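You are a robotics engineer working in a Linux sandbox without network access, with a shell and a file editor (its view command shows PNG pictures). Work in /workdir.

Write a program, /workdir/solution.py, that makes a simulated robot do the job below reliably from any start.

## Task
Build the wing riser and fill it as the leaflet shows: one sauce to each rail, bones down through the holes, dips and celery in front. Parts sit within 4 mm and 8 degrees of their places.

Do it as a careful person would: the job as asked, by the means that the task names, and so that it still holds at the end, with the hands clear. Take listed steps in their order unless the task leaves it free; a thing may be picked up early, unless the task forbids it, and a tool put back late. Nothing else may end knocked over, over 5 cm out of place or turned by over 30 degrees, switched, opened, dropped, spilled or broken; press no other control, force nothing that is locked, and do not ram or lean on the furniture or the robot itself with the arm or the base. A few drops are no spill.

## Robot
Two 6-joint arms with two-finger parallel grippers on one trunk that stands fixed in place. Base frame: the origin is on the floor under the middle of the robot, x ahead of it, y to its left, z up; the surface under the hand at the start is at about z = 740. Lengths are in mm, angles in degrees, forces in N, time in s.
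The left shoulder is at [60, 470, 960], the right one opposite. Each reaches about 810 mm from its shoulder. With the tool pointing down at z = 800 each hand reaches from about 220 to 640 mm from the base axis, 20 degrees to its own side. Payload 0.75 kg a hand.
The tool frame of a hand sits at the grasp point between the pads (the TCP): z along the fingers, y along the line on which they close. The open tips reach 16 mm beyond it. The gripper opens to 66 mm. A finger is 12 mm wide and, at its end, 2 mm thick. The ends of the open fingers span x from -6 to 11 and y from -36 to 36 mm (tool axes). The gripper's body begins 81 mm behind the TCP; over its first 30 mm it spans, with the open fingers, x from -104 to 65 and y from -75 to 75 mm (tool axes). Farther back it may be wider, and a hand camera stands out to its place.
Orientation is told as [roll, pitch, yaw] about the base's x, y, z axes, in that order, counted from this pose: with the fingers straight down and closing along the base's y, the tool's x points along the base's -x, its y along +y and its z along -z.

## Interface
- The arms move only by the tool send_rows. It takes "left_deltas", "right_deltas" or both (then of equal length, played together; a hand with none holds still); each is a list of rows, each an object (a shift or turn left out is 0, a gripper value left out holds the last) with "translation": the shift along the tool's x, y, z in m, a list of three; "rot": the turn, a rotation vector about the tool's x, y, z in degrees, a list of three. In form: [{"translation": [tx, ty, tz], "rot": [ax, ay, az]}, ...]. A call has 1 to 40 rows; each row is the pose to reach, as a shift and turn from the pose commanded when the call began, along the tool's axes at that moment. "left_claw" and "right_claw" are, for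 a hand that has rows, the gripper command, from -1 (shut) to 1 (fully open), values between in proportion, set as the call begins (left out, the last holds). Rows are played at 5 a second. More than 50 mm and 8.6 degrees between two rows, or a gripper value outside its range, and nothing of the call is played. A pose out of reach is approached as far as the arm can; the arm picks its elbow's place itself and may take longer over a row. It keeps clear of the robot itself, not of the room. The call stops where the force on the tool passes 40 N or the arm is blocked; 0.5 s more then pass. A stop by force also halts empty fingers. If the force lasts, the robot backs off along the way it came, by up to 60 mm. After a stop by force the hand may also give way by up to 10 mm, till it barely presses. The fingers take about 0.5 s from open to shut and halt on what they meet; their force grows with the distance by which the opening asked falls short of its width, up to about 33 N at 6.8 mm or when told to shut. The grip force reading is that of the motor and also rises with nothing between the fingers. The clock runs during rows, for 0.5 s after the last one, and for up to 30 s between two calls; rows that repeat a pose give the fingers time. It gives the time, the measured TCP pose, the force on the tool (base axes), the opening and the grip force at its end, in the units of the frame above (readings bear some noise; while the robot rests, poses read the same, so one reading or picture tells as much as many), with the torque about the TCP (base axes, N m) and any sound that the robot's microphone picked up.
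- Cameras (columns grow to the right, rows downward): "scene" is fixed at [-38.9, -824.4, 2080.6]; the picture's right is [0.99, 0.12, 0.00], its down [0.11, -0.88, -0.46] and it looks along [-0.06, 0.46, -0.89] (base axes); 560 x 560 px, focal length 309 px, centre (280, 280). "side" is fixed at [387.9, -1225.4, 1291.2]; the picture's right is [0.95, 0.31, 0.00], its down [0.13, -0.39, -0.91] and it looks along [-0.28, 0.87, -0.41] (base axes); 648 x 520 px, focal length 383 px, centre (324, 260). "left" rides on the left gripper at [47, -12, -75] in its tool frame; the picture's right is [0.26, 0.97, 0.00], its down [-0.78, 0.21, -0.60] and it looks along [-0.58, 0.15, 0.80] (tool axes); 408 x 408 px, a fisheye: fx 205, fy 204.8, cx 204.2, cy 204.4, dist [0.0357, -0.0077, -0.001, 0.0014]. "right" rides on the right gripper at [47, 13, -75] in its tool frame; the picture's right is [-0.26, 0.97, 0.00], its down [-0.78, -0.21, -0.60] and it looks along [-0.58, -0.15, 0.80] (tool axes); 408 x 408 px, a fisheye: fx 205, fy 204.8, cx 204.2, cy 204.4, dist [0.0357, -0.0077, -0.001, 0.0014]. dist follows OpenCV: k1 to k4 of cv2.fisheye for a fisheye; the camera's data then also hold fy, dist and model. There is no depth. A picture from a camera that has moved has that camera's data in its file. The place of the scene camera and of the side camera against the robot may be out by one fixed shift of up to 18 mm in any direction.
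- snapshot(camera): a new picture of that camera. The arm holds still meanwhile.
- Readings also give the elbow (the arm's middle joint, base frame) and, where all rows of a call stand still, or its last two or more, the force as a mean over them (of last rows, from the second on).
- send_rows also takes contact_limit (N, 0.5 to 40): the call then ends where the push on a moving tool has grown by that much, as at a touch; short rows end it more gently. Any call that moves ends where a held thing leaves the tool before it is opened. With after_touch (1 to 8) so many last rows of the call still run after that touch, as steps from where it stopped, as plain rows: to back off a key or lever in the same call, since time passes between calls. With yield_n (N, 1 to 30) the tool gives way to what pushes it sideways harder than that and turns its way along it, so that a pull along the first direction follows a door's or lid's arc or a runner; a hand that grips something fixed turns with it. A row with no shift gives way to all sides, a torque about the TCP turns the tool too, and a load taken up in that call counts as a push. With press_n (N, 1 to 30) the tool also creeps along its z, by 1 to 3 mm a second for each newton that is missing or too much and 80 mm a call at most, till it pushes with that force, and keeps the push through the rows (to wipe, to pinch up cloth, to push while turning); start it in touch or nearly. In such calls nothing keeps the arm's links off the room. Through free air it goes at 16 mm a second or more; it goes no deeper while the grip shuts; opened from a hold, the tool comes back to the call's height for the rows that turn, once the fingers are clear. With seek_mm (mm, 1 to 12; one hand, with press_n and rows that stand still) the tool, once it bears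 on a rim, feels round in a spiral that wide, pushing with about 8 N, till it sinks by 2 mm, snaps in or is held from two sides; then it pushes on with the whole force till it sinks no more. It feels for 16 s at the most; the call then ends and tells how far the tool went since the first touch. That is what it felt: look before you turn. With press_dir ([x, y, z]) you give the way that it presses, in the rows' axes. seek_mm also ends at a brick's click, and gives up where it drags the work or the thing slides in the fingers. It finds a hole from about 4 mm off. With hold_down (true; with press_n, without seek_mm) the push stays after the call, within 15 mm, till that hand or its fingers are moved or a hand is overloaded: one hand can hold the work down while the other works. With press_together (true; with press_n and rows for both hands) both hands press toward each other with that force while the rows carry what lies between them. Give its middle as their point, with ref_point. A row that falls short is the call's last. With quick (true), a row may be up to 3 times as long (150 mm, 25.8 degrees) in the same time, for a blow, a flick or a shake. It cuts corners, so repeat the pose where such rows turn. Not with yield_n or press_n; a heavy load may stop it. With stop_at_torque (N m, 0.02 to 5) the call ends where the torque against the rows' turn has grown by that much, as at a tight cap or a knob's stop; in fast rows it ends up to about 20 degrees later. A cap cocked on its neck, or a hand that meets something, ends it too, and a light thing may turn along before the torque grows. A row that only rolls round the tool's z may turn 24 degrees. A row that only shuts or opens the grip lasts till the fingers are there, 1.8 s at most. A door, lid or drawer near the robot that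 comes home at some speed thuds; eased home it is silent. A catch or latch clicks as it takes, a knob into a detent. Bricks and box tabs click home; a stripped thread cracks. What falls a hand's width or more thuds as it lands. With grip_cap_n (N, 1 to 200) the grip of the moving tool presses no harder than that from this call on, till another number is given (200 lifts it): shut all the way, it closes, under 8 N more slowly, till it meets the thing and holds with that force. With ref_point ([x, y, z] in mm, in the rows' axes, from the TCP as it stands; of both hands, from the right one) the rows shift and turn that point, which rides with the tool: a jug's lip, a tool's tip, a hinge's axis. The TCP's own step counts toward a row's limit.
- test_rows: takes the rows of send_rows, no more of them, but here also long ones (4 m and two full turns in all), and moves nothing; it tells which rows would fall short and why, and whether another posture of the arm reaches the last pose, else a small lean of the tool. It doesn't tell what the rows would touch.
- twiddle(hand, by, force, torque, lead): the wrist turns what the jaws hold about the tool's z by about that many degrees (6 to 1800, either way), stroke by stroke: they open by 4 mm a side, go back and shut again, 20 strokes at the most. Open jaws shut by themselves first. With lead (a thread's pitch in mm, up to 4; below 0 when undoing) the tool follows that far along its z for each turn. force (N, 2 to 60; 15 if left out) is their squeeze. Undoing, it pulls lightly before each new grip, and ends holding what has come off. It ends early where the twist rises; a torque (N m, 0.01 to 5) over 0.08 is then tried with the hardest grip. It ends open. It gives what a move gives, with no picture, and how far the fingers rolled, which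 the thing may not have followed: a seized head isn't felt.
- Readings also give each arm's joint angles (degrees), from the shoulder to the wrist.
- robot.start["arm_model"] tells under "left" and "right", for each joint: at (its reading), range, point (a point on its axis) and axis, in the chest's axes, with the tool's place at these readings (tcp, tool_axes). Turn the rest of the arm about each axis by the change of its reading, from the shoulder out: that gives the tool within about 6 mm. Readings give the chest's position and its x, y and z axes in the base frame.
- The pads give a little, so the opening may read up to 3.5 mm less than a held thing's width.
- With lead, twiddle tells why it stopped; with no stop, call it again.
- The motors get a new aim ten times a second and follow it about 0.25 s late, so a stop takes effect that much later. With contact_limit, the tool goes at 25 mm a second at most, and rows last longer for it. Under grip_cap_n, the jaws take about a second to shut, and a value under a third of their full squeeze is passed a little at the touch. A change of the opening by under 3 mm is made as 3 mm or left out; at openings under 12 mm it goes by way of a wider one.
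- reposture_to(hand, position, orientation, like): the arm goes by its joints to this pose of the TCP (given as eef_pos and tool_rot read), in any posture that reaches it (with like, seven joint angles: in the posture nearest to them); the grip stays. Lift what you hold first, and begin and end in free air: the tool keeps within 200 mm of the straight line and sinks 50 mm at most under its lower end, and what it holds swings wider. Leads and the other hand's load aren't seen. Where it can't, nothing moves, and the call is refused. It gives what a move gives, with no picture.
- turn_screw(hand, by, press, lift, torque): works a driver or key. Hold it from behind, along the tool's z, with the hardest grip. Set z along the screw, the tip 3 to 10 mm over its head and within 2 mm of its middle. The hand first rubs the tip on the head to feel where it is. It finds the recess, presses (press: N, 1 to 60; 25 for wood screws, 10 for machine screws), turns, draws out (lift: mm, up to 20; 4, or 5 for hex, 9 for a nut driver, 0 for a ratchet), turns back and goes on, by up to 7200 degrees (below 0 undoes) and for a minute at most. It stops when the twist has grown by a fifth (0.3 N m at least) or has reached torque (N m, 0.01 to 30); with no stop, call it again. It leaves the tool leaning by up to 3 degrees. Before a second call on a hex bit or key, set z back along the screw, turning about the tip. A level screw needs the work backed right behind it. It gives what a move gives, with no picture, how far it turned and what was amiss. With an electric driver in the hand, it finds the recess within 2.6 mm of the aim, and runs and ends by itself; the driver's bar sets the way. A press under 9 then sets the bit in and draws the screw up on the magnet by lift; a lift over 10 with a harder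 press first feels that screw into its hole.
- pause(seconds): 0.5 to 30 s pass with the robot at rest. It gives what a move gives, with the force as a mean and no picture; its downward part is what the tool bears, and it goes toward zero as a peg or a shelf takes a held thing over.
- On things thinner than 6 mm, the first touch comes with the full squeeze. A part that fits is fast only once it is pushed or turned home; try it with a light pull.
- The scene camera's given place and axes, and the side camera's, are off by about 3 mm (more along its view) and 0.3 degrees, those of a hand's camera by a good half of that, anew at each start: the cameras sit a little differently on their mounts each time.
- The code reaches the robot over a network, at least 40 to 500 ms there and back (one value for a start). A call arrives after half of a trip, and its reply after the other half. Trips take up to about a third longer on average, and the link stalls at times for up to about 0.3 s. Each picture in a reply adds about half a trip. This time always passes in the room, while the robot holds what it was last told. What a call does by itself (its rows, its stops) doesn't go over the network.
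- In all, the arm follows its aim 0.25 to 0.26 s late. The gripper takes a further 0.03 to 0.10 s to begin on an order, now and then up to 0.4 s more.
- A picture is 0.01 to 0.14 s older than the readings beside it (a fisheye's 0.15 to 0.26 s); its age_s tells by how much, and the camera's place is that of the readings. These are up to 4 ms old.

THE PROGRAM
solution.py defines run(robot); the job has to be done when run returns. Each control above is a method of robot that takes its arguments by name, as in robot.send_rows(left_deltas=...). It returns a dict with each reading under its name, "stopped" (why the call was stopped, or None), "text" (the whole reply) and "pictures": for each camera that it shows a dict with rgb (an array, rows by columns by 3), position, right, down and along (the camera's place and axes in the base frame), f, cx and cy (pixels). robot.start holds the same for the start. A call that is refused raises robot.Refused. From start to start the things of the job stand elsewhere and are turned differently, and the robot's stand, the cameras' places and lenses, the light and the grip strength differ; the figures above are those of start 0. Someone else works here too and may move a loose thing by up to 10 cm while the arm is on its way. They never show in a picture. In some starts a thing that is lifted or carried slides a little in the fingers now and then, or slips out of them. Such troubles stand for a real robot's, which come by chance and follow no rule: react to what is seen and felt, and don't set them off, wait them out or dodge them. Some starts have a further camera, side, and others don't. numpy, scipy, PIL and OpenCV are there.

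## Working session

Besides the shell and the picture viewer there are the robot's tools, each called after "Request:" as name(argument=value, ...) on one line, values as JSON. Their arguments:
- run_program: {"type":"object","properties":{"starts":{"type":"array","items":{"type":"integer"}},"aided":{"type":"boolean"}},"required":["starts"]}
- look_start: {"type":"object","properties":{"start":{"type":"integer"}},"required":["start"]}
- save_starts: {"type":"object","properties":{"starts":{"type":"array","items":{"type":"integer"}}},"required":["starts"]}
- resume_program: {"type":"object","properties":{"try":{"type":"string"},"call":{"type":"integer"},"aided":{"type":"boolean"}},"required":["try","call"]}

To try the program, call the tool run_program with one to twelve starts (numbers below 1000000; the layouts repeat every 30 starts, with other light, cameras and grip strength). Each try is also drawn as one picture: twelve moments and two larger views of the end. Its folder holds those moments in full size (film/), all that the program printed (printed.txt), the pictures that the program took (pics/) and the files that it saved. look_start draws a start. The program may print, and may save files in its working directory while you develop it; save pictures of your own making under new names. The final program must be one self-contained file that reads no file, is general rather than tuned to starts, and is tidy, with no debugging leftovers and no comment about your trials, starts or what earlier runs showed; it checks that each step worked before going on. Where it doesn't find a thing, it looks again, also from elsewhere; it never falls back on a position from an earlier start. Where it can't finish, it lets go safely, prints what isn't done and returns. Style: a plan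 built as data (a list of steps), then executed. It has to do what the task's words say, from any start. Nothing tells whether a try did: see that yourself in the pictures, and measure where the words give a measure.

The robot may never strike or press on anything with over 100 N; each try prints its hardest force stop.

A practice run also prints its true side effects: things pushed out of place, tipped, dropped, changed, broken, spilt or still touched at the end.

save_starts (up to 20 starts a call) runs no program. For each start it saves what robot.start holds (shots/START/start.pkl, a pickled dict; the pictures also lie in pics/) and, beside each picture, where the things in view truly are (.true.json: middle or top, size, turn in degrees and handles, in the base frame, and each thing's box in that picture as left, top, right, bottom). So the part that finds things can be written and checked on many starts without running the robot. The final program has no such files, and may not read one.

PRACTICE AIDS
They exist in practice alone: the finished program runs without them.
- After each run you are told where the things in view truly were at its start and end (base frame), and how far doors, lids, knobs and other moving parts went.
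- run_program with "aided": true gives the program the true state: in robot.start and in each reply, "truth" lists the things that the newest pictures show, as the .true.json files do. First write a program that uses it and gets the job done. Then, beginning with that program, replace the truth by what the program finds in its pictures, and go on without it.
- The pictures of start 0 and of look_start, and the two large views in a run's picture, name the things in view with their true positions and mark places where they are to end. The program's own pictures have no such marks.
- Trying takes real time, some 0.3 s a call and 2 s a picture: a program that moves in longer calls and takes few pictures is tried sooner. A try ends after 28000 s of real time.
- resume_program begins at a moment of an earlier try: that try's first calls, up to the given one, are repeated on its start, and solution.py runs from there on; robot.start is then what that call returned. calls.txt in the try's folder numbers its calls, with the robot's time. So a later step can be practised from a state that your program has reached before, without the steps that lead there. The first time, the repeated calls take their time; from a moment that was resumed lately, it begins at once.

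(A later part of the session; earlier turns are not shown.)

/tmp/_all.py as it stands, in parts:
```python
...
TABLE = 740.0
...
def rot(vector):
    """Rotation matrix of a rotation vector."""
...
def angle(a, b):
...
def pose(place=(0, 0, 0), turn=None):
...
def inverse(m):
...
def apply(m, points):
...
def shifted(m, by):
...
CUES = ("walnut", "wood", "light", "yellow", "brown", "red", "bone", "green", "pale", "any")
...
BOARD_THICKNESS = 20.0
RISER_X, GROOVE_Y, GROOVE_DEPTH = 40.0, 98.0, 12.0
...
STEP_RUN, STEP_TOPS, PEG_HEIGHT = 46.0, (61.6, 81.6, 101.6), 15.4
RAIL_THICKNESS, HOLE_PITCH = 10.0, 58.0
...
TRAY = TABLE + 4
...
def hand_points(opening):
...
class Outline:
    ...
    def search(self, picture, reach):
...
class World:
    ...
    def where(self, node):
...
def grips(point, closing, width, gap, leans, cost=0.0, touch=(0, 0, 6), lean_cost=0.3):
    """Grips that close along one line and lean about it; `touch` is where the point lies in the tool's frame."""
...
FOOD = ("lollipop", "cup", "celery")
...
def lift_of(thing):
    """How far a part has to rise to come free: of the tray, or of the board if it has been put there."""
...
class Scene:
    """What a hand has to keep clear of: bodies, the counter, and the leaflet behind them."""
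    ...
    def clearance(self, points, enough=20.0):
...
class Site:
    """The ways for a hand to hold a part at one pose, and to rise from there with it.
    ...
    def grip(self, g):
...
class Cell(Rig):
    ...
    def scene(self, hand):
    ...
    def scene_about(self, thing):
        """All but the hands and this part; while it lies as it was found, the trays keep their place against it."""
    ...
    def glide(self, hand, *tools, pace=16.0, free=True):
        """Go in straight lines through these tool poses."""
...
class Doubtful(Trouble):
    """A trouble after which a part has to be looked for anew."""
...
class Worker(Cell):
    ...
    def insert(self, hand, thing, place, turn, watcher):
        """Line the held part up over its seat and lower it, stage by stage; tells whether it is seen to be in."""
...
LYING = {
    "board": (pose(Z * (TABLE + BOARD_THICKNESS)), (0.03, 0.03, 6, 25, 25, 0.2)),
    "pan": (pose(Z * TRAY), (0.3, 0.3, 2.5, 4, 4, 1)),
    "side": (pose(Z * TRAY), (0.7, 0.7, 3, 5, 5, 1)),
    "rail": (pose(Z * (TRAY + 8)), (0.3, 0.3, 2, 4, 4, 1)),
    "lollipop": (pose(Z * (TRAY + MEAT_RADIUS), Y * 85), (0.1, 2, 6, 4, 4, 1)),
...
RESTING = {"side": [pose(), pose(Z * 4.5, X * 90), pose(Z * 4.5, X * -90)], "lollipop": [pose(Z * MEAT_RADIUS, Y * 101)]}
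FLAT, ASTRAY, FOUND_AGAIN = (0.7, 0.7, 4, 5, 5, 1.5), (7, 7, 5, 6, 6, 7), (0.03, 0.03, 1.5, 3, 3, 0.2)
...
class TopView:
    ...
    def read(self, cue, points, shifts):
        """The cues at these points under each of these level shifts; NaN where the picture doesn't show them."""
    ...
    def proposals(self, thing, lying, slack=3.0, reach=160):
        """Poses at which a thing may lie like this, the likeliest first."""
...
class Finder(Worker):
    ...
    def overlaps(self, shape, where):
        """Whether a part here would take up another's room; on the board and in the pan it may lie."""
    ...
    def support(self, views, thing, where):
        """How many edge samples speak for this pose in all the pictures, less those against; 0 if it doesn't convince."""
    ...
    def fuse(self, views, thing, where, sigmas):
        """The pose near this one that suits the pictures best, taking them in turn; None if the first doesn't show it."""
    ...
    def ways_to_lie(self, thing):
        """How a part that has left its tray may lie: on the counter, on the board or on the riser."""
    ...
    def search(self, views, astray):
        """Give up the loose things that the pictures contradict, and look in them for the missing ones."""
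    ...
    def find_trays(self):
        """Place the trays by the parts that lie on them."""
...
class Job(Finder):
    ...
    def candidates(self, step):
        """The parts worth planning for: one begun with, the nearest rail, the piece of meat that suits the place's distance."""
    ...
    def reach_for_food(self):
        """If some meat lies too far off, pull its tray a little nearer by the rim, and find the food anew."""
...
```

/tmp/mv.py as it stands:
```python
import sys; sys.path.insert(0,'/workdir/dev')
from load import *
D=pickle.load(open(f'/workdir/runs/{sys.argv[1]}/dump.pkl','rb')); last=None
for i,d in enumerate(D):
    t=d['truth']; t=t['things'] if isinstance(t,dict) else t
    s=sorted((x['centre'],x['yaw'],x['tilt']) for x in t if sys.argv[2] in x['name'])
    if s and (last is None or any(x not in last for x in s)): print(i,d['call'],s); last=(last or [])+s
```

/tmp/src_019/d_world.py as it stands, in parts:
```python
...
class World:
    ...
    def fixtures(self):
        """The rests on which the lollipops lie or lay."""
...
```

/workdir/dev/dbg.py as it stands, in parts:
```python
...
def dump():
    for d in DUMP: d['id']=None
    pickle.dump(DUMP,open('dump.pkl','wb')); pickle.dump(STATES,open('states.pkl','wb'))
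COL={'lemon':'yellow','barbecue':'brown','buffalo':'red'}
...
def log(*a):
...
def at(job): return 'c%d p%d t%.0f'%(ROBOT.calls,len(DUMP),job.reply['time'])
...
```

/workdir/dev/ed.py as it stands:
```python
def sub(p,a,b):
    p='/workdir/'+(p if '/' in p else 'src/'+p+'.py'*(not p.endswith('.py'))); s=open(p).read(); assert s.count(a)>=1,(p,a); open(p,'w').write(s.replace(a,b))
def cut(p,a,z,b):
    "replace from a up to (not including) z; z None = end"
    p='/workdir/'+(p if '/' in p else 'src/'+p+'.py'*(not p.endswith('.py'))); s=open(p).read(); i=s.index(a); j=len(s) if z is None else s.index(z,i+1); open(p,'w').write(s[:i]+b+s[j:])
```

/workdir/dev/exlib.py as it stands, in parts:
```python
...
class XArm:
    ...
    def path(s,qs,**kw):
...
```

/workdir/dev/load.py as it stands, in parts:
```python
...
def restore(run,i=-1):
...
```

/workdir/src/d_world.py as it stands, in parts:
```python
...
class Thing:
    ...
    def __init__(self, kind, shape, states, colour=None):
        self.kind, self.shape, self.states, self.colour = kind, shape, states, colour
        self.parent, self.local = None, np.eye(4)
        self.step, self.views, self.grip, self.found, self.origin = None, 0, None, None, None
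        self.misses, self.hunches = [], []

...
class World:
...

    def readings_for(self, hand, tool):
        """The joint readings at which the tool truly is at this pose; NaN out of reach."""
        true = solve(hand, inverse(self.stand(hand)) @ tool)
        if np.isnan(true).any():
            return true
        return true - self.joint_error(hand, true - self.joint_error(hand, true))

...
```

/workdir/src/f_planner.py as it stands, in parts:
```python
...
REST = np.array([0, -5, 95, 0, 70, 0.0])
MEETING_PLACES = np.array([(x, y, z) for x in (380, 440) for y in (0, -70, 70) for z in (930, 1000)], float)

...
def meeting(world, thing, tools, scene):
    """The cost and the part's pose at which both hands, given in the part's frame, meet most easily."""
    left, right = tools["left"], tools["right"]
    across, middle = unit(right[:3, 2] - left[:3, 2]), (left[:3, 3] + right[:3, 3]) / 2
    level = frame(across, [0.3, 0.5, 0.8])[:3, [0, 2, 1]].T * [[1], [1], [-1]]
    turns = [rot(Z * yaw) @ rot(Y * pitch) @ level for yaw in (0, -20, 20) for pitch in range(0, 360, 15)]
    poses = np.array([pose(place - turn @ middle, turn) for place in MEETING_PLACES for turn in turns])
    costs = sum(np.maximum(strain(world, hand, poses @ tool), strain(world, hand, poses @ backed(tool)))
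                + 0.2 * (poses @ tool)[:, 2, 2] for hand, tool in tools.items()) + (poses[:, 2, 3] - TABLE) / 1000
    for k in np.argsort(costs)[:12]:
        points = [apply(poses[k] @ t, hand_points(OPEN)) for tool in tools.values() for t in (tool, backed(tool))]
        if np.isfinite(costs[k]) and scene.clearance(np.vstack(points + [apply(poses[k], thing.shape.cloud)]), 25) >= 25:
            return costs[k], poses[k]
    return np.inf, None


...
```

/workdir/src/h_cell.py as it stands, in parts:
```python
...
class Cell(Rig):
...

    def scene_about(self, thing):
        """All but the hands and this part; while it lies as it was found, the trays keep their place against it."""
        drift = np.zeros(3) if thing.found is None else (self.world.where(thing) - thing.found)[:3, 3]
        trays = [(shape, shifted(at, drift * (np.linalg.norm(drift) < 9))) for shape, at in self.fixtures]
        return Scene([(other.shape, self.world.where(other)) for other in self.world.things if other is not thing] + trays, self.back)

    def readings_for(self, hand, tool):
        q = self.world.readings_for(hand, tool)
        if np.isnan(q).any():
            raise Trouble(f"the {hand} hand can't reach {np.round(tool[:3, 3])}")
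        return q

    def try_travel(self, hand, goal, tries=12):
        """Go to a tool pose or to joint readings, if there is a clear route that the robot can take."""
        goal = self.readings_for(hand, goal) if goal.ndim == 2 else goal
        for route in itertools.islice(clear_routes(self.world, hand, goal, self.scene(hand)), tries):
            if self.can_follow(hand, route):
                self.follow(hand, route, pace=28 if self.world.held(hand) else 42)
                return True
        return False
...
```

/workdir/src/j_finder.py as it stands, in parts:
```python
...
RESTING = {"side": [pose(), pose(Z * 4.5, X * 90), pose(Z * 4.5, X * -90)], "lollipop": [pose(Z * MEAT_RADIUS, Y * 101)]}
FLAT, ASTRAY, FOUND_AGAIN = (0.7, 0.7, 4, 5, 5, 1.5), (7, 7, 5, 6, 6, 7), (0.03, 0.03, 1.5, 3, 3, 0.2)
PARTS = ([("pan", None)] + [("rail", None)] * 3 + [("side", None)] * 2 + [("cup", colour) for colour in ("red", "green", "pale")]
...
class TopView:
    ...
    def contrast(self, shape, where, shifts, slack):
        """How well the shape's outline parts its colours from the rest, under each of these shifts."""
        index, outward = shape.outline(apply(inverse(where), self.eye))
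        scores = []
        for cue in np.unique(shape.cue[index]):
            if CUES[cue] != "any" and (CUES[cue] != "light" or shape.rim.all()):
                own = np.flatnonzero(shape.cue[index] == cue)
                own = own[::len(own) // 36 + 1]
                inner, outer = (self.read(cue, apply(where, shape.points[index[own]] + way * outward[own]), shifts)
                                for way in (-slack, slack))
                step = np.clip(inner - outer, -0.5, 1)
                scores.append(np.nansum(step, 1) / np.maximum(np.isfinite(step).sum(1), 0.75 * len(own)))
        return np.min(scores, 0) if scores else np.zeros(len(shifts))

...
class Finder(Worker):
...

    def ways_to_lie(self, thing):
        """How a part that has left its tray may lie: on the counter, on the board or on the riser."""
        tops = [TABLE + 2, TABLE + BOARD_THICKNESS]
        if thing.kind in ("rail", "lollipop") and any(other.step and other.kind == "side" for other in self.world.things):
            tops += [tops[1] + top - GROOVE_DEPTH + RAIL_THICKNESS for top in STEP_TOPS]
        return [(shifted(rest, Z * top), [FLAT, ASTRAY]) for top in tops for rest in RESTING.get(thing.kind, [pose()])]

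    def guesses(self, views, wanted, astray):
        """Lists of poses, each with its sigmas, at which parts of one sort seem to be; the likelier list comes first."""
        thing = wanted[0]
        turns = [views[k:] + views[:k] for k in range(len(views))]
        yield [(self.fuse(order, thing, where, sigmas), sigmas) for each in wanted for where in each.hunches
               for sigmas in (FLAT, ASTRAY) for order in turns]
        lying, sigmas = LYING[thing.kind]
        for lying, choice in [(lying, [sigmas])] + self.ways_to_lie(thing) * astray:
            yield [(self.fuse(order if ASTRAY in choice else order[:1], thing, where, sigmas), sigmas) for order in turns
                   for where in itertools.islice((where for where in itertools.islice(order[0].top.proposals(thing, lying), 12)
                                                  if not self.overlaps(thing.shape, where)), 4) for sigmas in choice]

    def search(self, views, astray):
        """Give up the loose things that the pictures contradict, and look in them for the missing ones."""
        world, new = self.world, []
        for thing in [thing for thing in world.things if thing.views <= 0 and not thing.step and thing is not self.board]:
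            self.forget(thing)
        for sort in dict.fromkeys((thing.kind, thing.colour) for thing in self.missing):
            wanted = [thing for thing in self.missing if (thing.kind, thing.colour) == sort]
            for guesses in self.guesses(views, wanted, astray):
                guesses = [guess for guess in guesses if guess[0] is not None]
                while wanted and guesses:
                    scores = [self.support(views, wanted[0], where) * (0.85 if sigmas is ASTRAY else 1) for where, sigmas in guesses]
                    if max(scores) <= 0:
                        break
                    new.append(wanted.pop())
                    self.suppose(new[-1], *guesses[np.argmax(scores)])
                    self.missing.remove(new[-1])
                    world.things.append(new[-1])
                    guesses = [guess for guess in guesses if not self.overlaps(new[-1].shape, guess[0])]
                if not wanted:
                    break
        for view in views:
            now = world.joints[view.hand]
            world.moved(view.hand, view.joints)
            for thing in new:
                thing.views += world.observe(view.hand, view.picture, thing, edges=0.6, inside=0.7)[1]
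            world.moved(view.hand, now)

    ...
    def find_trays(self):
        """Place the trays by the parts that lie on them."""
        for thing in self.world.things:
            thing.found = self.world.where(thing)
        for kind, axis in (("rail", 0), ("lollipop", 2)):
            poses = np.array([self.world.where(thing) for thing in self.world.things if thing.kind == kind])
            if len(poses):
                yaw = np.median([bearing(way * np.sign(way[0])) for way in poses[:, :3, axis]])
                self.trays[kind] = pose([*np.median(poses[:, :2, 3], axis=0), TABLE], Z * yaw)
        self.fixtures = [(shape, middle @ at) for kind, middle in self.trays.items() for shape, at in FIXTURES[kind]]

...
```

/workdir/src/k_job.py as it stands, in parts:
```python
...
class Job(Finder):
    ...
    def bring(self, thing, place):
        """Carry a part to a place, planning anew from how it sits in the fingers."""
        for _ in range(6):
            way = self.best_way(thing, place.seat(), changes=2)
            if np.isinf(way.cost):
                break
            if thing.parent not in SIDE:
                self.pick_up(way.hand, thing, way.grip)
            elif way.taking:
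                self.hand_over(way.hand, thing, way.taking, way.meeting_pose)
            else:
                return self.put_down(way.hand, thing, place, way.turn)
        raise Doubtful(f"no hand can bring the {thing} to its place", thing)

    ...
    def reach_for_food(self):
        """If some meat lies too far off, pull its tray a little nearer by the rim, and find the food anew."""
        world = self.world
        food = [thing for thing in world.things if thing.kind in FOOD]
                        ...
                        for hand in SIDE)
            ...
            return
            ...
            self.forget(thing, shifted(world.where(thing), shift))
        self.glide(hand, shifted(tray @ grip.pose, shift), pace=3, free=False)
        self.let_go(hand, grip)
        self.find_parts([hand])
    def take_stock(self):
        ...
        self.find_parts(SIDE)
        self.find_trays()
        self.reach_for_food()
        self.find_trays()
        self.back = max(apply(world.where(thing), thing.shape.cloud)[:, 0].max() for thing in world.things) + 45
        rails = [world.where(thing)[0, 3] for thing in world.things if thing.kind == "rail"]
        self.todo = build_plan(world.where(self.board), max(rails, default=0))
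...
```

```bash
cat > /tmp/w2.py <<'E'
import sys; sys.path.insert(0,'/workdir/dev')
from load import *
for si in map(int,sys.argv[2:]):
    job=restore(sys.argv[1],si); W=job.world; step=job.todo[0]; t=job.candidates(step)[0]; P=W.where(t); scene=job.scene_about(t)
    print(si,P[:3,3],None if t.found is None else t.found[:3,3],'in tray',apply(inverse(job.fixtures[1][1]),P[:3,3]),'back',job.back)
    s=Site(W,'right',t,P,lift_of(t),scene); order=np.argsort(s.costs.min(0)+[g.cost for g in s.grips])[:200:40]
    for g in order:
        tool=s.tools[s.costs[:,g].argmin(),g]; grip=s.grips[g]; pts=hand_points(grip.opening); f=pts[:,2]>=-35
        print('  lean %.0f'%angle(tool[:3,2],-Z),'cost %.1f'%s.costs[:,g].min(),'fingers %.1f body %.1f closed %.1f'%(scene.clearance(apply(tool,pts[f])),scene.clearance(apply(tool,pts[~f])),scene.clearance(apply(tool,hand_points(grip.width)))),'zmin %.1f'%apply(tool,pts)[:,2].min(), 'back %.1f'%(lambda p:(scene.back + 0.2 * (p[:, 2] - TABLE) - p[:, 0]).min())(apply(tool,pts)))
E
python3 /tmp/w2.py 029_start166 51 54 57 63; cd /workdir; grep -n "celery" runs/029_start170/log.txt | cut -c1-150; cut -c1-150 /tmp/pe1.txt /tmp/pe2.txt
```

```text
51 [ 613.06 -334.65  741.21] [ 613.82 -336.06  740.56] in tray [  90.06 -125.42    1.21] back 751.2604341380038
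  lean 0 cost 0.0 fingers -1.5 body 20.0 closed -2.0 zmin 743.2 back 48.0
  lean 24 cost 0.0 fingers -1.4 body 20.0 closed -1.5 zmin 740.4 back 96.1
  lean 12 cost 0.0 fingers -1.8 body 20.0 closed -2.3 zmin 741.6 back 94.9
  lean 24 cost 0.1 fingers -1.0 body 20.0 closed -1.9 zmin 743.7 back 111.4
  lean 12 cost 0.0 fingers -1.8 body 20.0 closed -2.5 zmin 741.6 back 101.9
54 [ 612.34 -333.41  742.93] None in tray [  89.32 -124.2     2.93] back 751.2604341380038
  lean 0 cost 0.0 fingers -2.1 body 20.0 closed -2.2 zmin 744.9 back 47.7
  lean 28 cost 0.0 fingers -1.7 body 20.0 closed -2.1 zmin 745.5 back 130.5
  lean 12 cost 0.0 fingers -1.5 body 20.0 closed -2.5 zmin 743.3 back 58.8
  lean 28 cost 0.1 fingers -2.3 body 20.0 closed -1.6 zmin 745.6 back 148.5
  lean 16 cost 0.0 fingers -1.2 body 20.0 closed -2.4 zmin 742.8 back 60.9
57 [ 612.23 -333.24  743.8 ] None in tray [  89.21 -124.02    3.8 ] back 751.2604341380038
  lean 0 cost 0.0 fingers -2.2 body 20.0 closed -2.0 zmin 745.8 back 48.4
  lean 28 cost 0.0 fingers -2.1 body 20.0 closed -2.0 zmin 742.6 back 115.3
  lean 12 cost 0.0 fingers -2.5 body 20.0 closed -1.4 zmin 744.3 back 95.4
  lean 12 cost 0.4 fingers -1.9 body 20.0 closed -1.9 zmin 745.9 back 110.5
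  lean 16 cost 0.0 fingers -2.4 body 20.0 closed -1.2 zmin 743.9 back 111.6
63 [ 611.5  -333.63  744.64] None in tray [  88.48 -124.43    4.64] back 751.2604341380038
  lean 1 cost 0.0 fingers -1.8 body 20.0 closed -1.4 zmin 746.6 back 48.5
  lean 27 cost 0.0 fingers -1.7 body 20.0 closed -2.2 zmin 743.5 back 115.5
  lean 11 cost 0.0 fingers -1.3 body 20.0 closed -2.4 zmin 745.0 back 59.7
  lean 31 cost 0.3 fingers -1.7 body 20.0 closed -1.9 zmin 747.4 back 140.8
  lean 7 cost 0.5 fingers -1.6 body 20.0 closed -1.5 zmin 746.7 back 103.4
251:#46 c1141 p464 t1350 cpu173 STEP 18 celery None
258:#48 c1177 p476 t1402 cpu182 STEP 19 celery None
263:  #50 c1209 p483 t1437 searched 0s [('celery', [0.0, -1.0, 2.0, 599.0, -439.0, 736.0])] missing []
264:#51 c1211 p483 t1439 cpu186 STEP 19 celery None
265:  #52 c1211 p483 t1439 TROUBLE no hand can bring the celery to its place
266:  #53 c1223 p487 t1454 searched 0s [('celery', [0.0, -1.0, 2.0, 598.0, -439.0, 738.0])] missing []
267:#54 c1225 p487 t1456 cpu193 STEP 19 celery None
268:  #55 c1225 p487 t1456 TROUBLE no hand can bring the celery to its place
269:  #56 c1237 p491 t1471 searched 0s [('celery', [0.0, -1.0, 2.0, 598.0, -439.0, 741.0])] missing []
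270:#57 c1239 p491 t1474 cpu200 STEP 19 celery None
279:    c1286 p505 t1536 caught up celery
029_start152 48 celery -1.9 0.3 1.9 t10.2 u0 | -1.8 0.3 1.8 t10.0 u0 | -1.6 0.3 1.9 t10.6 u0
029_start155 6 side 3.4 -4.2 -2.1 t0.6 u1 | 1.9 -4.4 -0.1 t-1.0 u0 | 2.7 -3.4 -0.7 t-0.4 u2
029_start155 10 rail 0.4 0.7 -0.0 t0.0 u0 | -0.4 0.1 0.9 t0.1 u0 | -0.0 -0.4 3.3 t0.2 u1
029_start155 47 green cup -0.2 -1.2 6.8 t4.7 u0 | -0.3 -1.2 6.9 t4.7 u0 | -0.4 -1.2 6.7 t4.8 u0
029_start155 52 celery 5.4 -4.2 -14.1 t4.4 u2 | 5.3 -4.3 -14.3 t4.6 u1 | 5.3 -4.3 -14.3 t4.6 u2
029_start166 45 red cup -0.0 -1.8 1.2 t2.9 u0 | -0.0 -2.9 1.4 t3.1 u0 | -0.0 -3.4 1.5 t3.2 u0
029_start170 41 pale cup -0.6 1.0 0.7 t2.7 u0 | 2.8 -0.5 0.9 t4.4 u0 | 3.7 -0.5 1.1 t5.4 u0
029_start170 47 celery -1.1 0.6 -2.6 t7.9 u0 | -1.2 0.6 -2.6 t7.6 u0 | -1.3 0.6 -2.6 t7.4 u0
side 36 mean [ 0.32 -0.4   0.61  0.16  0.11] rms [1.29 1.35 1.7  0.46 0.41]
rail 54 mean [-0.1   0.2   0.89  0.06  0.13] rms [0.42 0.78 1.26 0.46 0.45]
lollipop 168 mean [-0.47 -0.01  1.22  0.08  0.01] rms [0.84 0.61 1.36 0.77 0.08]
cup 48 mean [ 0.21 -0.18  0.56  1.55  0.  ] rms [0.72 0.95 1.83 2.11 0.  ]
celery 25 mean [-0.   -0.38 -1.68  3.88  0.28] rms [2.07 1.5  5.11 5.02 0.66]
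cpu 171.422832738
```

```bash
cat > /tmp/tr.py <<'E'
import sys; sys.path.insert(0,'/workdir/dev')
from load import *
for f in sorted(glob.glob('/workdir/runs/029_*/states.pkl')):
    run=f.split('/')[-2]; SS=pickle.load(open(f,'rb')); si=[i for i,S in enumerate(SS) if S['tag']=='step'][0]
    job=restore(run,si); W=job.world; Tr=inverse(job.fixtures[1][1])
    g=lambda k:sorted(apply(Tr,W.where(t)[:3,3]).round().astype(int).tolist() for t in W.things if t.kind==k)
    L=np.array([apply(Tr,W.where(t)[:3,3]) for t in W.things if t.kind=='lollipop'])[:,:2]-[21,52]
    N=np.round(L/[100,60])*[100,60]; c=L-L.mean(0); n=N-N.mean(0); yaw=np.degrees(np.arctan2((n[:,0]*c[:,1]-n[:,1]*c[:,0]).sum(),(n*c).sum()))
    print(run,'celery',g('celery'),'cups',[x[:2] for x in g('cup')],'grid off',(L-N).mean(0).round(1),'yaw %.1f'%yaw,'res %.1f'%(c-n@rot(Z*yaw)[:2,:2].T).std())
E
python3 /tmp/tr.py
```

```text
029_start152 celery [[108, -107, 4], [108, -65, 4]] cups [[-122, -89], [-51, -88], [19, -87]] grid off [0. 0.] yaw 1.2 res 1.0
029_start154 celery [[109, -104, 4], [109, -63, 3]] cups [[-120, -89], [-50, -87], [21, -86]] grid off [-0.3 -0.1] yaw 1.6 res 0.6
029_start155 celery [[106, -106, 4], [106, -66, 3]] cups [[-139, -94], [-52, -85], [18, -86]] grid off [-0.  0.] yaw 0.4 res 0.7
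029_start157 celery [[107, -105, 3], [126, -55, 5]] cups [[-122, -86], [-51, -86], [18, -85]] grid off [-0.2  0.1] yaw 0.7 res 0.6
029_start158 celery [[105, -106, 4], [105, -66, 3]] cups [[-142, -82], [-53, -85], [17, -85]] grid off [-0.2  0.1] yaw -0.2 res 0.5
029_start165 celery [[107, -63, 3], [108, -103, 4]] cups [[-109, -55], [-51, -85], [20, -85]] grid off [0.1 0.2] yaw 1.0 res 0.6
029_start166 celery [[91, -127, 1], [94, -85, 3]] cups [[-120, -92], [-66, -92], [5, -98]] grid off [-0.4 -0.1] yaw -2.6 res 2.3
029_start169 celery [[106, -107, 3], [106, -65, 4]] cups [[-124, -86], [-52, -86], [11, -102]] grid off [0.2 0.2] yaw 0.1 res 0.9
029_start170 celery [[104, -105, 4], [104, -65, 3]] cups [[-125, -83], [-53, -84], [16, -85]] grid off [-0.1  0.3] yaw -0.6 res 0.2
029_start174 celery [[107, -105, 3], [107, -65, 3]] cups [[-133, -83], [-52, -85], [18, -85]] grid off [0.1 0.2] yaw 0.5 res 0.6
029_start175 celery [[106, -106, 3], [106, -66, 3]] cups [[-123, -85], [-53, -84], [18, -85]] grid off [-0.2 -0.1] yaw 0.0 res 0.2
029_start176 celery [[108, -64, 4], [109, -106, 4]] cups [[-121, -90], [-50, -88], [20, -86]] grid off [0.2 0.1] yaw 1.3 res 0.9
```

```bash
cd /workdir; head -12 runs/029_start166/log.txt | cut -c1-220; python3 /tmp/mv.py 029_start166 lemon | head -8 | cut -c1-200;  python3 /tmp/mv.py 029_start166 board | head -5; cd dev; python3 dv.py 029_start166 15 18 19 | cut -c1-100
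```

```text
  #0 c49 p13 t58 searched 11s  missing 14
  #1 c66 p18 t84 searched 7s  missing []
  trays {'rail': [-0.5, 632.5, 420.1], 'lollipop': [-4.2, 583.8, -145.3]}
  c76 p18 t106 pinched at [ 391.9 -253.6  762.5] off [ 0.8  1.1 -1. ] w3.8 F[-4.0, -1.7, 2.3]
    c78 p19 t109 let go at w3.8 [ 360.7 -263.8  761.9] F[5.6, 3.2, -0.1]
  #2 c97 p24 t127 searched 10s  missing []
  #3 c114 p29 t157 searched 0s [] missing []
  trays {'rail': [-0.4, 632.9, 420.1], 'lollipop': [-1.0, 547.2, -156.0]}
#4 c116 p29 t161 cpu36 STEP 0 pan None
  c116 p29 t161 pick l cost 1.2 lean 30 at [62.5 -7.7 21.4] w3.0
    c126 p32 t173 took w2.4 f31.6 local [ 0.  -0.3 -0.   0.1 -0.  -1.5]
  #5 c129 p33 t175 put l cost 0.0 tilt 0
0 9 [([446.0, -202.0, 760.0], -94.0, 85), ([554.0, -89.0, 760.0], -94.0, 85), ([650.0, -156.0, 760.0], -94.0, 85)]
18 77 [([447.0, -202.0, 760.0], -94.0, 85), ([555.0, -89.0, 760.0], -94.0, 85), ([651.0, -156.0, 760.0], -94.0, 85)]
19 85 [([406.0, -214.0, 759.0], -91.0, 85), ([521.0, -102.0, 760.0], -83.0, 85), ([613.0, -168.0, 759.0], -82.0, 85)]
138 389 [([403.0, -214.0, 791.0], -91.0, 85), ([521.0, -102.0, 760.0], -83.0, 85), ([613.0, -168.0, 759.0], -82.0, 85)]
139 395 [([521.0, -102.0, 760.0], -83.0, 85), ([613.0, -168.0, 759.0], -82.0, 85), ([618.0, 58.0, 920.0], -51.0, 1)]
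141 398 [([521.0, -102.0, 760.0], -83.0, 85), ([613.0, -168.0, 759.0], -82.0, 85), ([623.0, 54.0, 906.0], -52.0, 0)]
143 401 [([521.0, -102.0, 760.0], -83.0, 85), ([613.0, -168.0, 759.0], -82.0, 85), ([622.0, 55.0, 902.0], -52.0, 0)]
145 404 [([521.0, -102.0, 760.0], -83.0, 85), ([613.0, -168.0, 759.0], -82.0, 85), ([622.0, 55.0, 898.0], -51.0, 0)]
0 9 [([532.0, 116.0, 752.0], -90.0, 0)]
57 191 [([532.0, 115.0, 752.0], -90.0, 0)]
59 195 [([533.0, 114.0, 752.0], -90.0, 0)]
15 c60 r !redcup(0 0.00 0.00 0) greencup(43 0.93 1.00 2) palecup(48 0.81 1.00 2) !yellowL(8 0.88 1.0
18 c77 r 
19 c85 r redcup(40 0.80 1.00 0) !greencup(11 0.64 0.90 0) palecup(51 0.90 1.00 1) yellowL(35 1.00 1.
```

View /tmp/v.png

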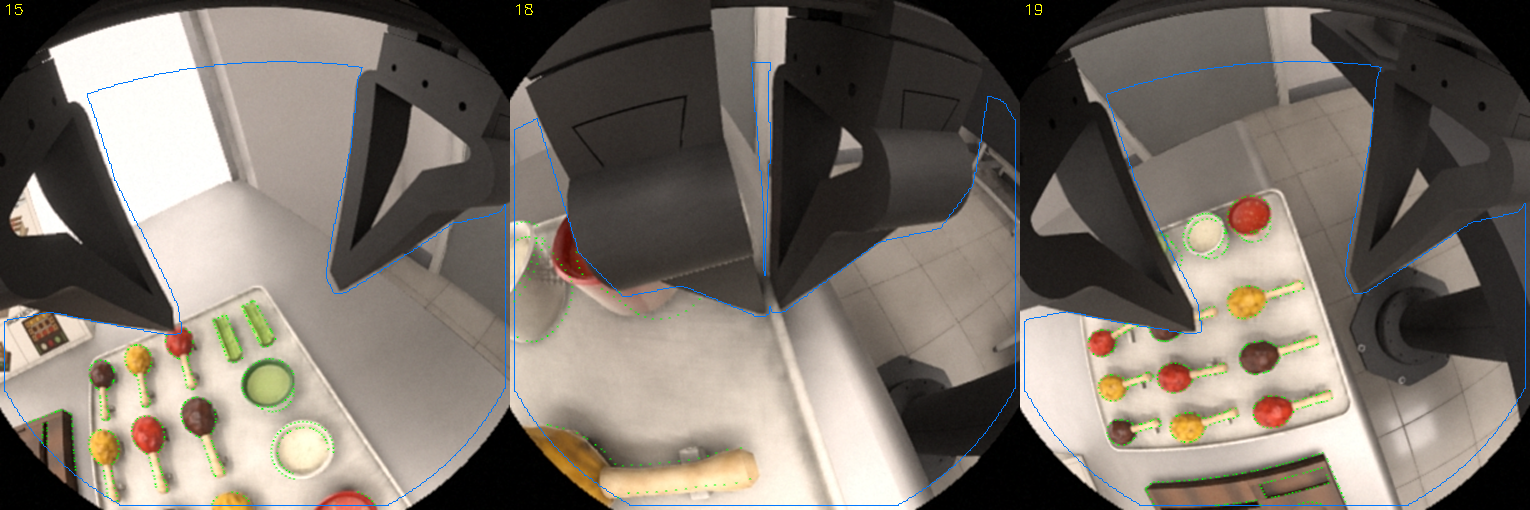

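```bash
cat > /tmp/pl.py <<'E'
import sys,re; sys.path.insert(0,'/workdir/dev')
from load import *
for f in sorted(glob.glob('/workdir/runs/0[23]*/log.txt')):
    L=open(f).read(); m=re.search(r'p(\d+) t\d+ pinched at (.*)\n(.*)',L)
    if not m or (len(sys.argv)>1 and sys.argv[1] not in f): continue
    run=f.split('/')[-2]; D=pickle.load(open(f.replace('log.txt','dump.pkl'),'rb')); d=D[int(m.group(1))]
    SS=pickle.load(open(f.replace('log.txt','states.pkl'),'rb')); si=[i for i,S in enumerate(SS) if S['tag']=='step']
    print(run,m.group(2),m.group(3).strip())
    if not si: continue
    W=restore(run,si[0]).world; out={}
    for k,c,M in d['things']:
        if k in FOOD:
            p=(d['camera']@M)[:3,3]; q=min((W.where(t)[:3,3] for t in W.things if (t.kind,t.colour)==(k,c)),key=lambda q:np.linalg.norm(q-p-[-33,-12,0])); out.setdefault(k,[]).append((q-p)[:2].round().astype(int).tolist())
    print('   ',out)
E
python3 /tmp/pl.py; sed -n 74,80p /workdir/runs/029_start166/calls.txt | cut -c1-250
```

```text
026_start135 [ 401.3 -258.   762.5] off [ 0.4  2.3 -0.1] w4.0 F[-2.5, -1.5, 2.7] c77 p19 t106 let go at w3.8 [ 370.3 -271.6  762.2] F[5.7, 2.5, -5.8]
    {'cup': [[-27, -18], [-34, -19], [-35, -17]], 'lollipop': [[-33, -17], [-30, -20], [-31, -23], [-33, -19], [-31, -17], [-30, -22], [-32, -20], [-34, -22], [-29, -18]], 'celery': [[-35, -19], [-35, -21]]}
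026_start137 [ 379.5 -319.   762.5] off [-1.3  0.2 -0.5] w3.8 F[-0.5, 1.0, 1.8] c77 p19 t113 let go at w3.8 [ 357.4 -328.9  762.4] F[5.6, 1.7, -5.1]
    {'cup': [[-20, -16], [-21, -9], [-21, -9]], 'lollipop': [[-21, -12], [-21, -12], [-22, -12], [-22, -12], [-21, -12], [-22, -13], [-22, -12], [-23, -11], [-22, -12]], 'celery': [[-21, -9], [-21, -9]]}
026_start16 [ 390.2 -248.3  762.5] off [2.2 0.9 1. ] w4.1 F[-1.5, -1.9, 6.9] c77 p19 t138 let go at w4.1 [ 359.3 -258.2  763.5] F[5.2, 3.9, -3.1]
    {'cup': [[-34, -19], [-45, -19], [-45, -17]], 'lollipop': [[-41, -8], [-35, -8], [-39, -7], [-43, -8], [-39, -9], [-37, -7], [-38, -8], [-43, -6], [-36, -10]], 'celery': [[-44, -20], [-46, -22]]}
027_start132 [ 399.5 -338.3  762.5] off [-3.5  0.6 -1.9] w3.7 F[0.0, 0.1, 6.2] c77 p19 t110 let go at w3.7 [ 371.7 -351.1  760.7] F[4.9, 2.7, -7.3]
    {'cup': [[-14, -17], [-26, -13], [-27, -12]], 'lollipop': [[-24, -13], [-25, -13], [-25, -14], [-27, -14], [-25, -14], [-24, -13], [-26, -14], [-24, -14], [-24, -14]], 'celery': [[-26, -13], [-26, -12]]}
027_start137 [ 379.2 -316.3  762.5] off [-1.3  0.5 -0.1] w3.8 F[-0.8, 0.9, 5.3] c77 p19 t115 let go at w3.8 [ 354.6 -326.6  762.5] F[4.9, 1.4, -4.1]
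    {'cup': [[-23, -15], [-24, -12], [-23, -13]], 'lollipop': [[-23, -13], [-23, -15], [-26, -17], [-25, -15], [-23, -14], [-24, -17], [-25, -15], [-24, -15], [-23, -14]], 'celery': [[-26, -10], [-24, -12]]}
027_start16 [ 391.9 -250.   762.5] off [ 0.5  2.2 -0.1] w3.8 F[-2.1, -1.6, 5.4] c77 p19 t141 let go at w3.8 [ 361.7 -258.8  762.9] F[5.4, 2.9, -0.6]
    {'cup': [[-33, -24], [-31, -21], [-43, -21]], 'lollipop': [[-39, -10], [-32, -10], [-37, -10], [-39, -10], [-34, -10], [-35, -11], [-34, -10], [-31, -9], [-32, -11]], 'celery': [[-49, -22], [-46, -22]]}
028_start16 [ 390.2 -249.5  762.5] off [1.3 0.6 0.5] w3.8 F[1.3, -0.7, 8.8] PEEK after glide [ 362.2 -258.5  763.2] [5.7, 2.9, -4.5] [0.06, -0.08, 0.3] [([515.0, -156.0, 759.0], -92.0), ([609.0, -222.0, 759.0], -88.0), ([421.0, -90.0, 760.0], -94.0), ([620.0, -101.0, 760.0], -91.0), ([415.0, -149.0, 759.0], -94.0), ([510.0, -218.0, 759.0], -85.0)]
029_start165 [ 405.6 -262.6  762.5] off [-1.2 -0.9 -0.4] w3.8 F[-0.5, -1.2, 7.8] c77 p19 t121 let go at w3.8 [ 376.9 -276.1  762.1] F[5.4, 3.0, -5.2]
    {'cup': [[-17, 21], [-30, -12], [-29, -10]], 'lollipop': [[-28, -12], [-27, -12], [-28, -13], [-28, -11], [-29, -13], [-27, -12], [-28, -13], [-27, -12], [-30, -13]], 'celery': [[-30, -12], [-30, -12]]}
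029_start166 [ 391.9 -253.6  762.5] off [ 0.8  1.1 -1. ] w3.8 F[-4.0, -1.7, 2.3] c78 p19 t109 let go at w3.8 [ 360.7 -263.8  761.9] F[5.6, 3.2, -0.1]
    {'cup': [[-28, -24], [-44, -22], [-43, -20]], 'lollipop': [[-40, -12], [-33, -11], [-40, -10], [-42, -10], [-37, -12], [-32, -10], [-37, -11], [-37, -9], [-34, -12]], 'celery': [[-45, -27], [-44, -26]]}
74 102.6 s send_rows
75 104.4 s send_rows
76 105.5 s send_rows
77 105.6 s snapshot
78 109.4 s send_rows
79 110.6 s send_rows
80 110.7 s test_rows
```

```bash
cd /workdir; python3 - <<'E'
import sys; sys.path.insert(0,'dev')
from ed import *
cut('h_cell','    def scene_about','    def readings_for','''    def scene_about(self, thing):
        """All but the hands and this part.

        While the part lies as it was found, the trays keep their place against it, and where it seems sunk in its
        support, that gives way.  For a part that no grip has suited, only its support counts, not the trays' rims.
        """
        where = self.world.where(thing)
        drift = np.zeros(3) if thing.found is None else (where - thing.found)[:3, 3]
        trays = [(shape, shifted(at, drift * (np.linalg.norm(drift) < 9))) for shape, at in self.fixtures]
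        lowest = apply(where, thing.shape.cloud)[:, 2].min()
        under = [at[2, 3] + TRAY - TABLE for shape, at in trays
                 if shape.radius > 100 and np.all(np.abs(apply(inverse(at), where[:3, 3])[:2]) < shape.high[:2])]
        sunk = max(max(under, default=TABLE) - lowest, 0)
        bodies = [(other.shape, self.world.where(other)) for other in self.world.things if other is not thing]
        if thing.hemmed_in:
            return Scene(bodies, self.back, max(under, default=TABLE) - sunk - 1)
        return Scene(bodies + [(shape, shifted(at, -Z * sunk)) for shape, at in trays], self.back, TABLE - sunk)

''')
sub('d_world','self.misses, self.hunches = [], []','self.misses, self.hunches, self.hemmed_in = [], [], False')
sub('k_job','''        raise Doubtful(f"no hand can bring''','''        thing.hemmed_in = True
        raise Doubtful(f"no hand can bring''')
# trays
sub('j_finder','''        for thing in self.world.things:
            thing.found = self.world.where(thing)
        for kind, axis''','''        for kind, axis''')
sub('j_finder','''        self.fixtures = [(shape''','''
    def note_fixtures(self):
        for thing in self.world.things:
            thing.found = self.world.where(thing)
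        self.fixtures = [(shape''')
sub('k_job','''        self.find_trays()
        self.reach_for_food()
        self.find_trays()
''','''        self.find_trays()
        self.note_fixtures()
        self.reach_for_food()
        self.note_fixtures()
''')
sub('k_job','''        self.glide(hand, shifted(tray @ grip.pose, shift), pace=3, free=False)
''','''        start = world.tool(hand)
        self.glide(hand, shifted(tray @ grip.pose, shift), pace=3, free=False)
        self.trays["lollipop"] = shifted(tray, (world.tool(hand) - start)[:3, 3] * [1, 1, 0])
''')
# finder
cut('j_finder','    def ways_to_lie','    def search','''    def ways_to_lie(self, thing):
        """How a part that has left its tray may lie: on the counter, on the board or on the riser."""
        tops = [TABLE + 2, TABLE + BOARD_THICKNESS]
        if thing.kind in ("rail", "lollipop") and any(other.step and other.kind == "side" for other in self.world.things):
            tops += [tops[1] + top - GROOVE_DEPTH + RAIL_THICKNESS for top in STEP_TOPS]
        return [shifted(rest, Z * top) for top in tops for rest in RESTING.get(thing.kind, [pose()])]

    def guesses(self, views, wanted, astray):
        """Lists of poses, each with its sigmas, at which parts of one sort seem to be; the likelier list comes first."""
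        thing, turns = wanted[0], [views[k:] + views[:k] for k in range(len(views))]
        loose = [FLAT, LEANING if thing.kind == "cup" else ASTRAY]

        def proposed(lying, choice):
            return [(self.fuse(order if choice is loose else order[:1], thing, where, sigmas), sigmas) for order in turns
                    for where in itertools.islice((where for where in itertools.islice(order[0].top.proposals(thing, lying), 12)
                                                   if not self.overlaps(thing.shape, where)), 4) for sigmas in choice]

        lying, sigmas = LYING[thing.kind]
        yield proposed(lying, [sigmas]) + [(self.fuse(order, thing, where, sigmas), sigmas) for each in wanted
                                           for where in each.hunches for sigmas in loose for order in turns]
        for lying in self.ways_to_lie(thing) * astray:
            yield proposed(lying, loose)

    def likelihood(self, thing, where, sigmas):
        """A part lies flat rather than leaning, and it doesn't hover."""
        if sigmas not in (ASTRAY, LEANING):
            return 1
        return 0.85 if self.scene_about(thing).clearance(apply(where, thing.shape.cloud)) < 5 else 0.6

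''')
sub('j_finder','self.support(views, wanted[0], where) * (0.85 if sigmas is ASTRAY else 1) for where, sigmas in guesses]','self.support(views, wanted[0], where) * self.likelihood(wanted[0], where, sigmas)\n                              for where, sigmas in guesses]')
sub('j_finder','''        return 0.85 if self.scene_about(thing).clearance(apply(where, thing.shape.cloud)) < 5 else 0.6''','''        scene = Scene([(other.shape, self.world.where(other)) for other in self.world.things] + self.fixtures)
        return 0.85 if scene.clearance(apply(where, thing.shape.cloud)) < 5 else 0.6''')
sub('j_finder','''FLAT, ASTRAY, FOUND_AGAIN = (0.7, 0.7, 4, 5, 5, 1.5), (7, 7, 5, 6, 6, 7), (0.03, 0.03, 1.5, 3, 3, 0.2)''','''FLAT, LEANING, ASTRAY = (0.7, 0.7, 4, 5, 5, 1.5), (2.5, 2.5, 4, 8, 8, 2), (7, 7, 5, 6, 6, 7)
FOUND_AGAIN = (0.03, 0.03, 1.5, 3, 3, 0.2)''')
sub('j_finder','''(CUES[cue] != "light" or shape.rim.all())''','''(CUES[cue] != "light" or shape.rim.all())''')
sub('f_planner','for x in (380, 440) for y in (0, -70, 70) for z in (930, 1000)], float)','''for x in (380, 440, 490) for y in (0, -70, 70) for z in (930, 1000)], float)
# Nearer than this, a part that slips may miss the counter.
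OVER_COUNTER = 440.0''')
sub('f_planner','''    for k in np.argsort(costs)[:12]:''','''    costs += np.maximum(OVER_COUNTER - poses[:, 0] @ np.r_[thing.shape.middle, 1], 0) / 120
    for k in np.argsort(costs)[:20]:''')
E
cat /tmp/st.py | head -30; cat dev/t12.py; cut -c1-150 /tmp/pe1.txt /tmp/pe2.txt
```

```text
import re,glob,sys,numpy as np
kind=sys.argv[1]; runs=sys.argv[2:]
def vec(s): return np.array(s.split(),float)
rows=[]
for r in runs:
  for f in sorted(glob.glob(f'/workdir/runs/{r}*/log.txt')):
    k=None; cur=[]
    for l in open(f):
        m=re.search(r'STEP (\d+) (\w+)',l)
        if m: k=m.group(2); st=m.group(1)
        if k!=kind: continue
        if ' put ' in l: cur=[]; head=l.split('put')[1].strip()
        m=re.search(r'(over|DOWN|FELT|free)( w)? off \[(.*?)\] rot \[(.*?)\] w[\d.]+ F\[(.*?)\]',l)
        if m:
            cur.append((m.group(1),vec(m.group(3)),vec(m.group(4)),vec(m.group(5))))
            if m.group(1)=='free':
                ov=[c for c in cur if c[0]=='over'][-1]; dn=cur[-2]
                print(f.split('/')[-2][:3],f.split('/')[-2][9:].ljust(4),st,head.ljust(18),'n%d'%len(cur),'over',ov[1],'down',dn[1],'dF',dn[3]-ov[3],'free',cur[-1][1],cur[-1][2].round())
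# planner feasibility over layouts
from lay import *
import time
def tag(w): return (w.hand[0].upper() if not w.taking else w.hand[0]+OTHER[w.hand][0])+'%.0f'%(w.cost-2*bool(w.taking)) if w.cost<99 else 'XX'
def fake(s):
    W=layout(s); job=Job.__new__(Job); job.world=W; job.board=[t for t in W.things if t.kind=='board'][0]; job.missing=[]; job.trays={}; job.floor=TABLE; job.find_trays()
    if s in(15,16):
        for t in W.things:
            if t.kind in FOOD: t.local=shifted(t.local,RIM_WAY*PULL)
        job.find_trays()
    job.back=45+max(apply(W.where(t),t.shape.cloud)[:,0].max() for t in W.things); job.front=min(apply(W.where(t),t.shape.cloud)[:,0].min() for t in W.things); job.todo=build_plan(W.where(job.board),max(W.where(t)[0,3] for t in W.things if t.kind=="rail")); return job
def put(job,t,P):
    if t.origin is None: t.origin=job.world.where(t)
    t.parent=job.board; t.local=inverse(job.board.local)@P
if __name__=='__main__':
 lo=int(os.environ.get('FROM',0)); hi=int(os.environ.get('TO',20))
 for s in map(int,sys.argv[1:]):
    job=fake(s); W=job.world; t0=time.time(); line=[]
    for i in range(hi):
        step=job.todo[0]; seat=job.seat(step); C=job.candidates(step); t=C[0]; pre=''
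        if i>=lo:
            w=min((job.best_way(t,seat) for t in C),key=lambda w:w.cost); t=w.thing
            if np.isinf(w.cost):
                    try: p=job.station(t,seat); pre+='[%s %s%s]'%(tag(job.best_way(t,p.seat())),'P' if p.carriers else 'T',p.seat()[:2,3].round()); put(job,t,p.seat()); w=job.best_way(t,seat)
                    except AttributeError: pass
            line.append('%-3s'%(pre+tag(w)+('/%.0f'%(90-angle(w.grip.pose[:3,1],Z)))*(w.grip.width==37.3))+('~' if w.turn is not None and w.turn[2,2]<.9999 else '')+(' |' if i in(0,2,5,8,11,14,17) else ''))
        put(job,t,seat); t.step=step; job.todo.pop(0)
    print('%2d'%s,' '.join(line),'%.0fs'%(time.time()-t0),flush=True)
025_start121 2 [1, 1, 1] [ 1. -1.  1.] 0.1 1.5 -0.9 t-2.5 s1 e0.84 | 0.9 -0.5 -1.0 t1.0 s2 e0.93 | 1.1 0.1 -1.1 t0.9 s2 e0.88
025_start124 2 [1, 1, 1] [ 4.  3. 10.] 8.8 -1.1 -2.6 t-6.6 s2 e0.70
027_start16 3 [1, 1, 1] [12. -4.  6.] 1.2 6.7 -2.3 t-0.2 s2 e0.79 | 1.6 0.9 -1.1 t0.7 s2 e0.83 | 1.2 0.6 -0.1 t0.7 s2 e0.82
029_start152 2 [1, 1, 1] [ 5. -4.  9.] 0.4 -0.1 -0.8 t-0.3 s2 e0.78 | 0.7 -0.1 -1.2 t0.1 s2 e0.76 | 1.3 -0.2 0.4 t0.2 s2 e0.79
029_start174 6 [1, 1, 0, 1, 1] [ 2. 10.  3.] 0.0 -0.2 0.2 t-0.3 s2 e0.89 | -0.1 -0.5 -1.0 t1.6 s2 e0.66 | 0.3 -0.2 0.8 t-0.1 s2 e0.86
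029_start174 13 [1, 1, 1] [ 3. 11.  2.] 0.1 7.1 1.2 t1.1 s2 e0.79 | 0.5 6.7 1.1 t0.5 s2 e0.77 | 0.4 6.6 1.3 t0.0 s2 e0.77
44 156 mean [ 0.34 -0.03 -0.27  0.19  1.99  0.86] rms [0.9  1.35 0.63 0.81 1.99 0.86]
```

```bash
cd /workdir; ls; ls src dev; wc -l src/*; cat dev/mk.sh; ls runs 2>/dev/null | tail -20
```

```text
dev
pics
runs
shots
solution.py
src
start0
dev:
bm.py
bm0.py
bmv.py
cm.py
crops.py
cu.py
dbg.py
dv.py
ed.py
ev.py
ex1.py
ex10.py
ex2.py
ex3.py
ex4.py
ex5.py
ex6.py
ex7.py
ex8.py
ex9.py
exlib.py
first.py
fitb.py
fitc.py
fs.py
lay.py
load.py
m1.py
m2.py
m3.py
m4.py
m5.py
m6.py
mk.sh
ms.py
only.py
pre.py
rp.py
sheet.py
st1.py
st2.py
t1.py
t10.py
t11.py
t12.py
t13.py
t14.py
t15.py
t16.py
t17.py
t2.py
t3.py
t4.py
t5.py
t6.py
t7.py
t8.py
t9.py
top.py
v0.py
x1.py
x2.py

src:
a_geometry.py
b_shapes.py
c_vision.py
d_world.py
e_kinds.py
f_planner.py
g_rig.py
h_cell.py
i_worker.py
j_finder.py
k_job.py
   157 src/a_geometry.py
   294 src/b_shapes.py
   223 src/c_vision.py
   226 src/d_world.py
    95 src/e_kinds.py
   268 src/f_planner.py
   167 src/g_rig.py
   164 src/h_cell.py
   244 src/i_worker.py
   319 src/j_finder.py
   310 src/k_job.py
  2467 total
#!/bin/bash
# mk.sh [experiment.py ...] : solution.py = src + experiment
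cd /workdir; cat src/[a-z]_*.py > solution.py; for f in "$@"; do cat dev/$f >> solution.py; done; python3 -m py_compile solution.py && rm -rf __pycache__
026_start16
027_start121
027_start126
027_start129
027_start132
027_start137
027_start16
028_start16
029_start152
029_start154
029_start155
029_start157
029_start158
029_start165
029_start166
029_start169
029_start170
029_start174
029_start175
029_start176
```

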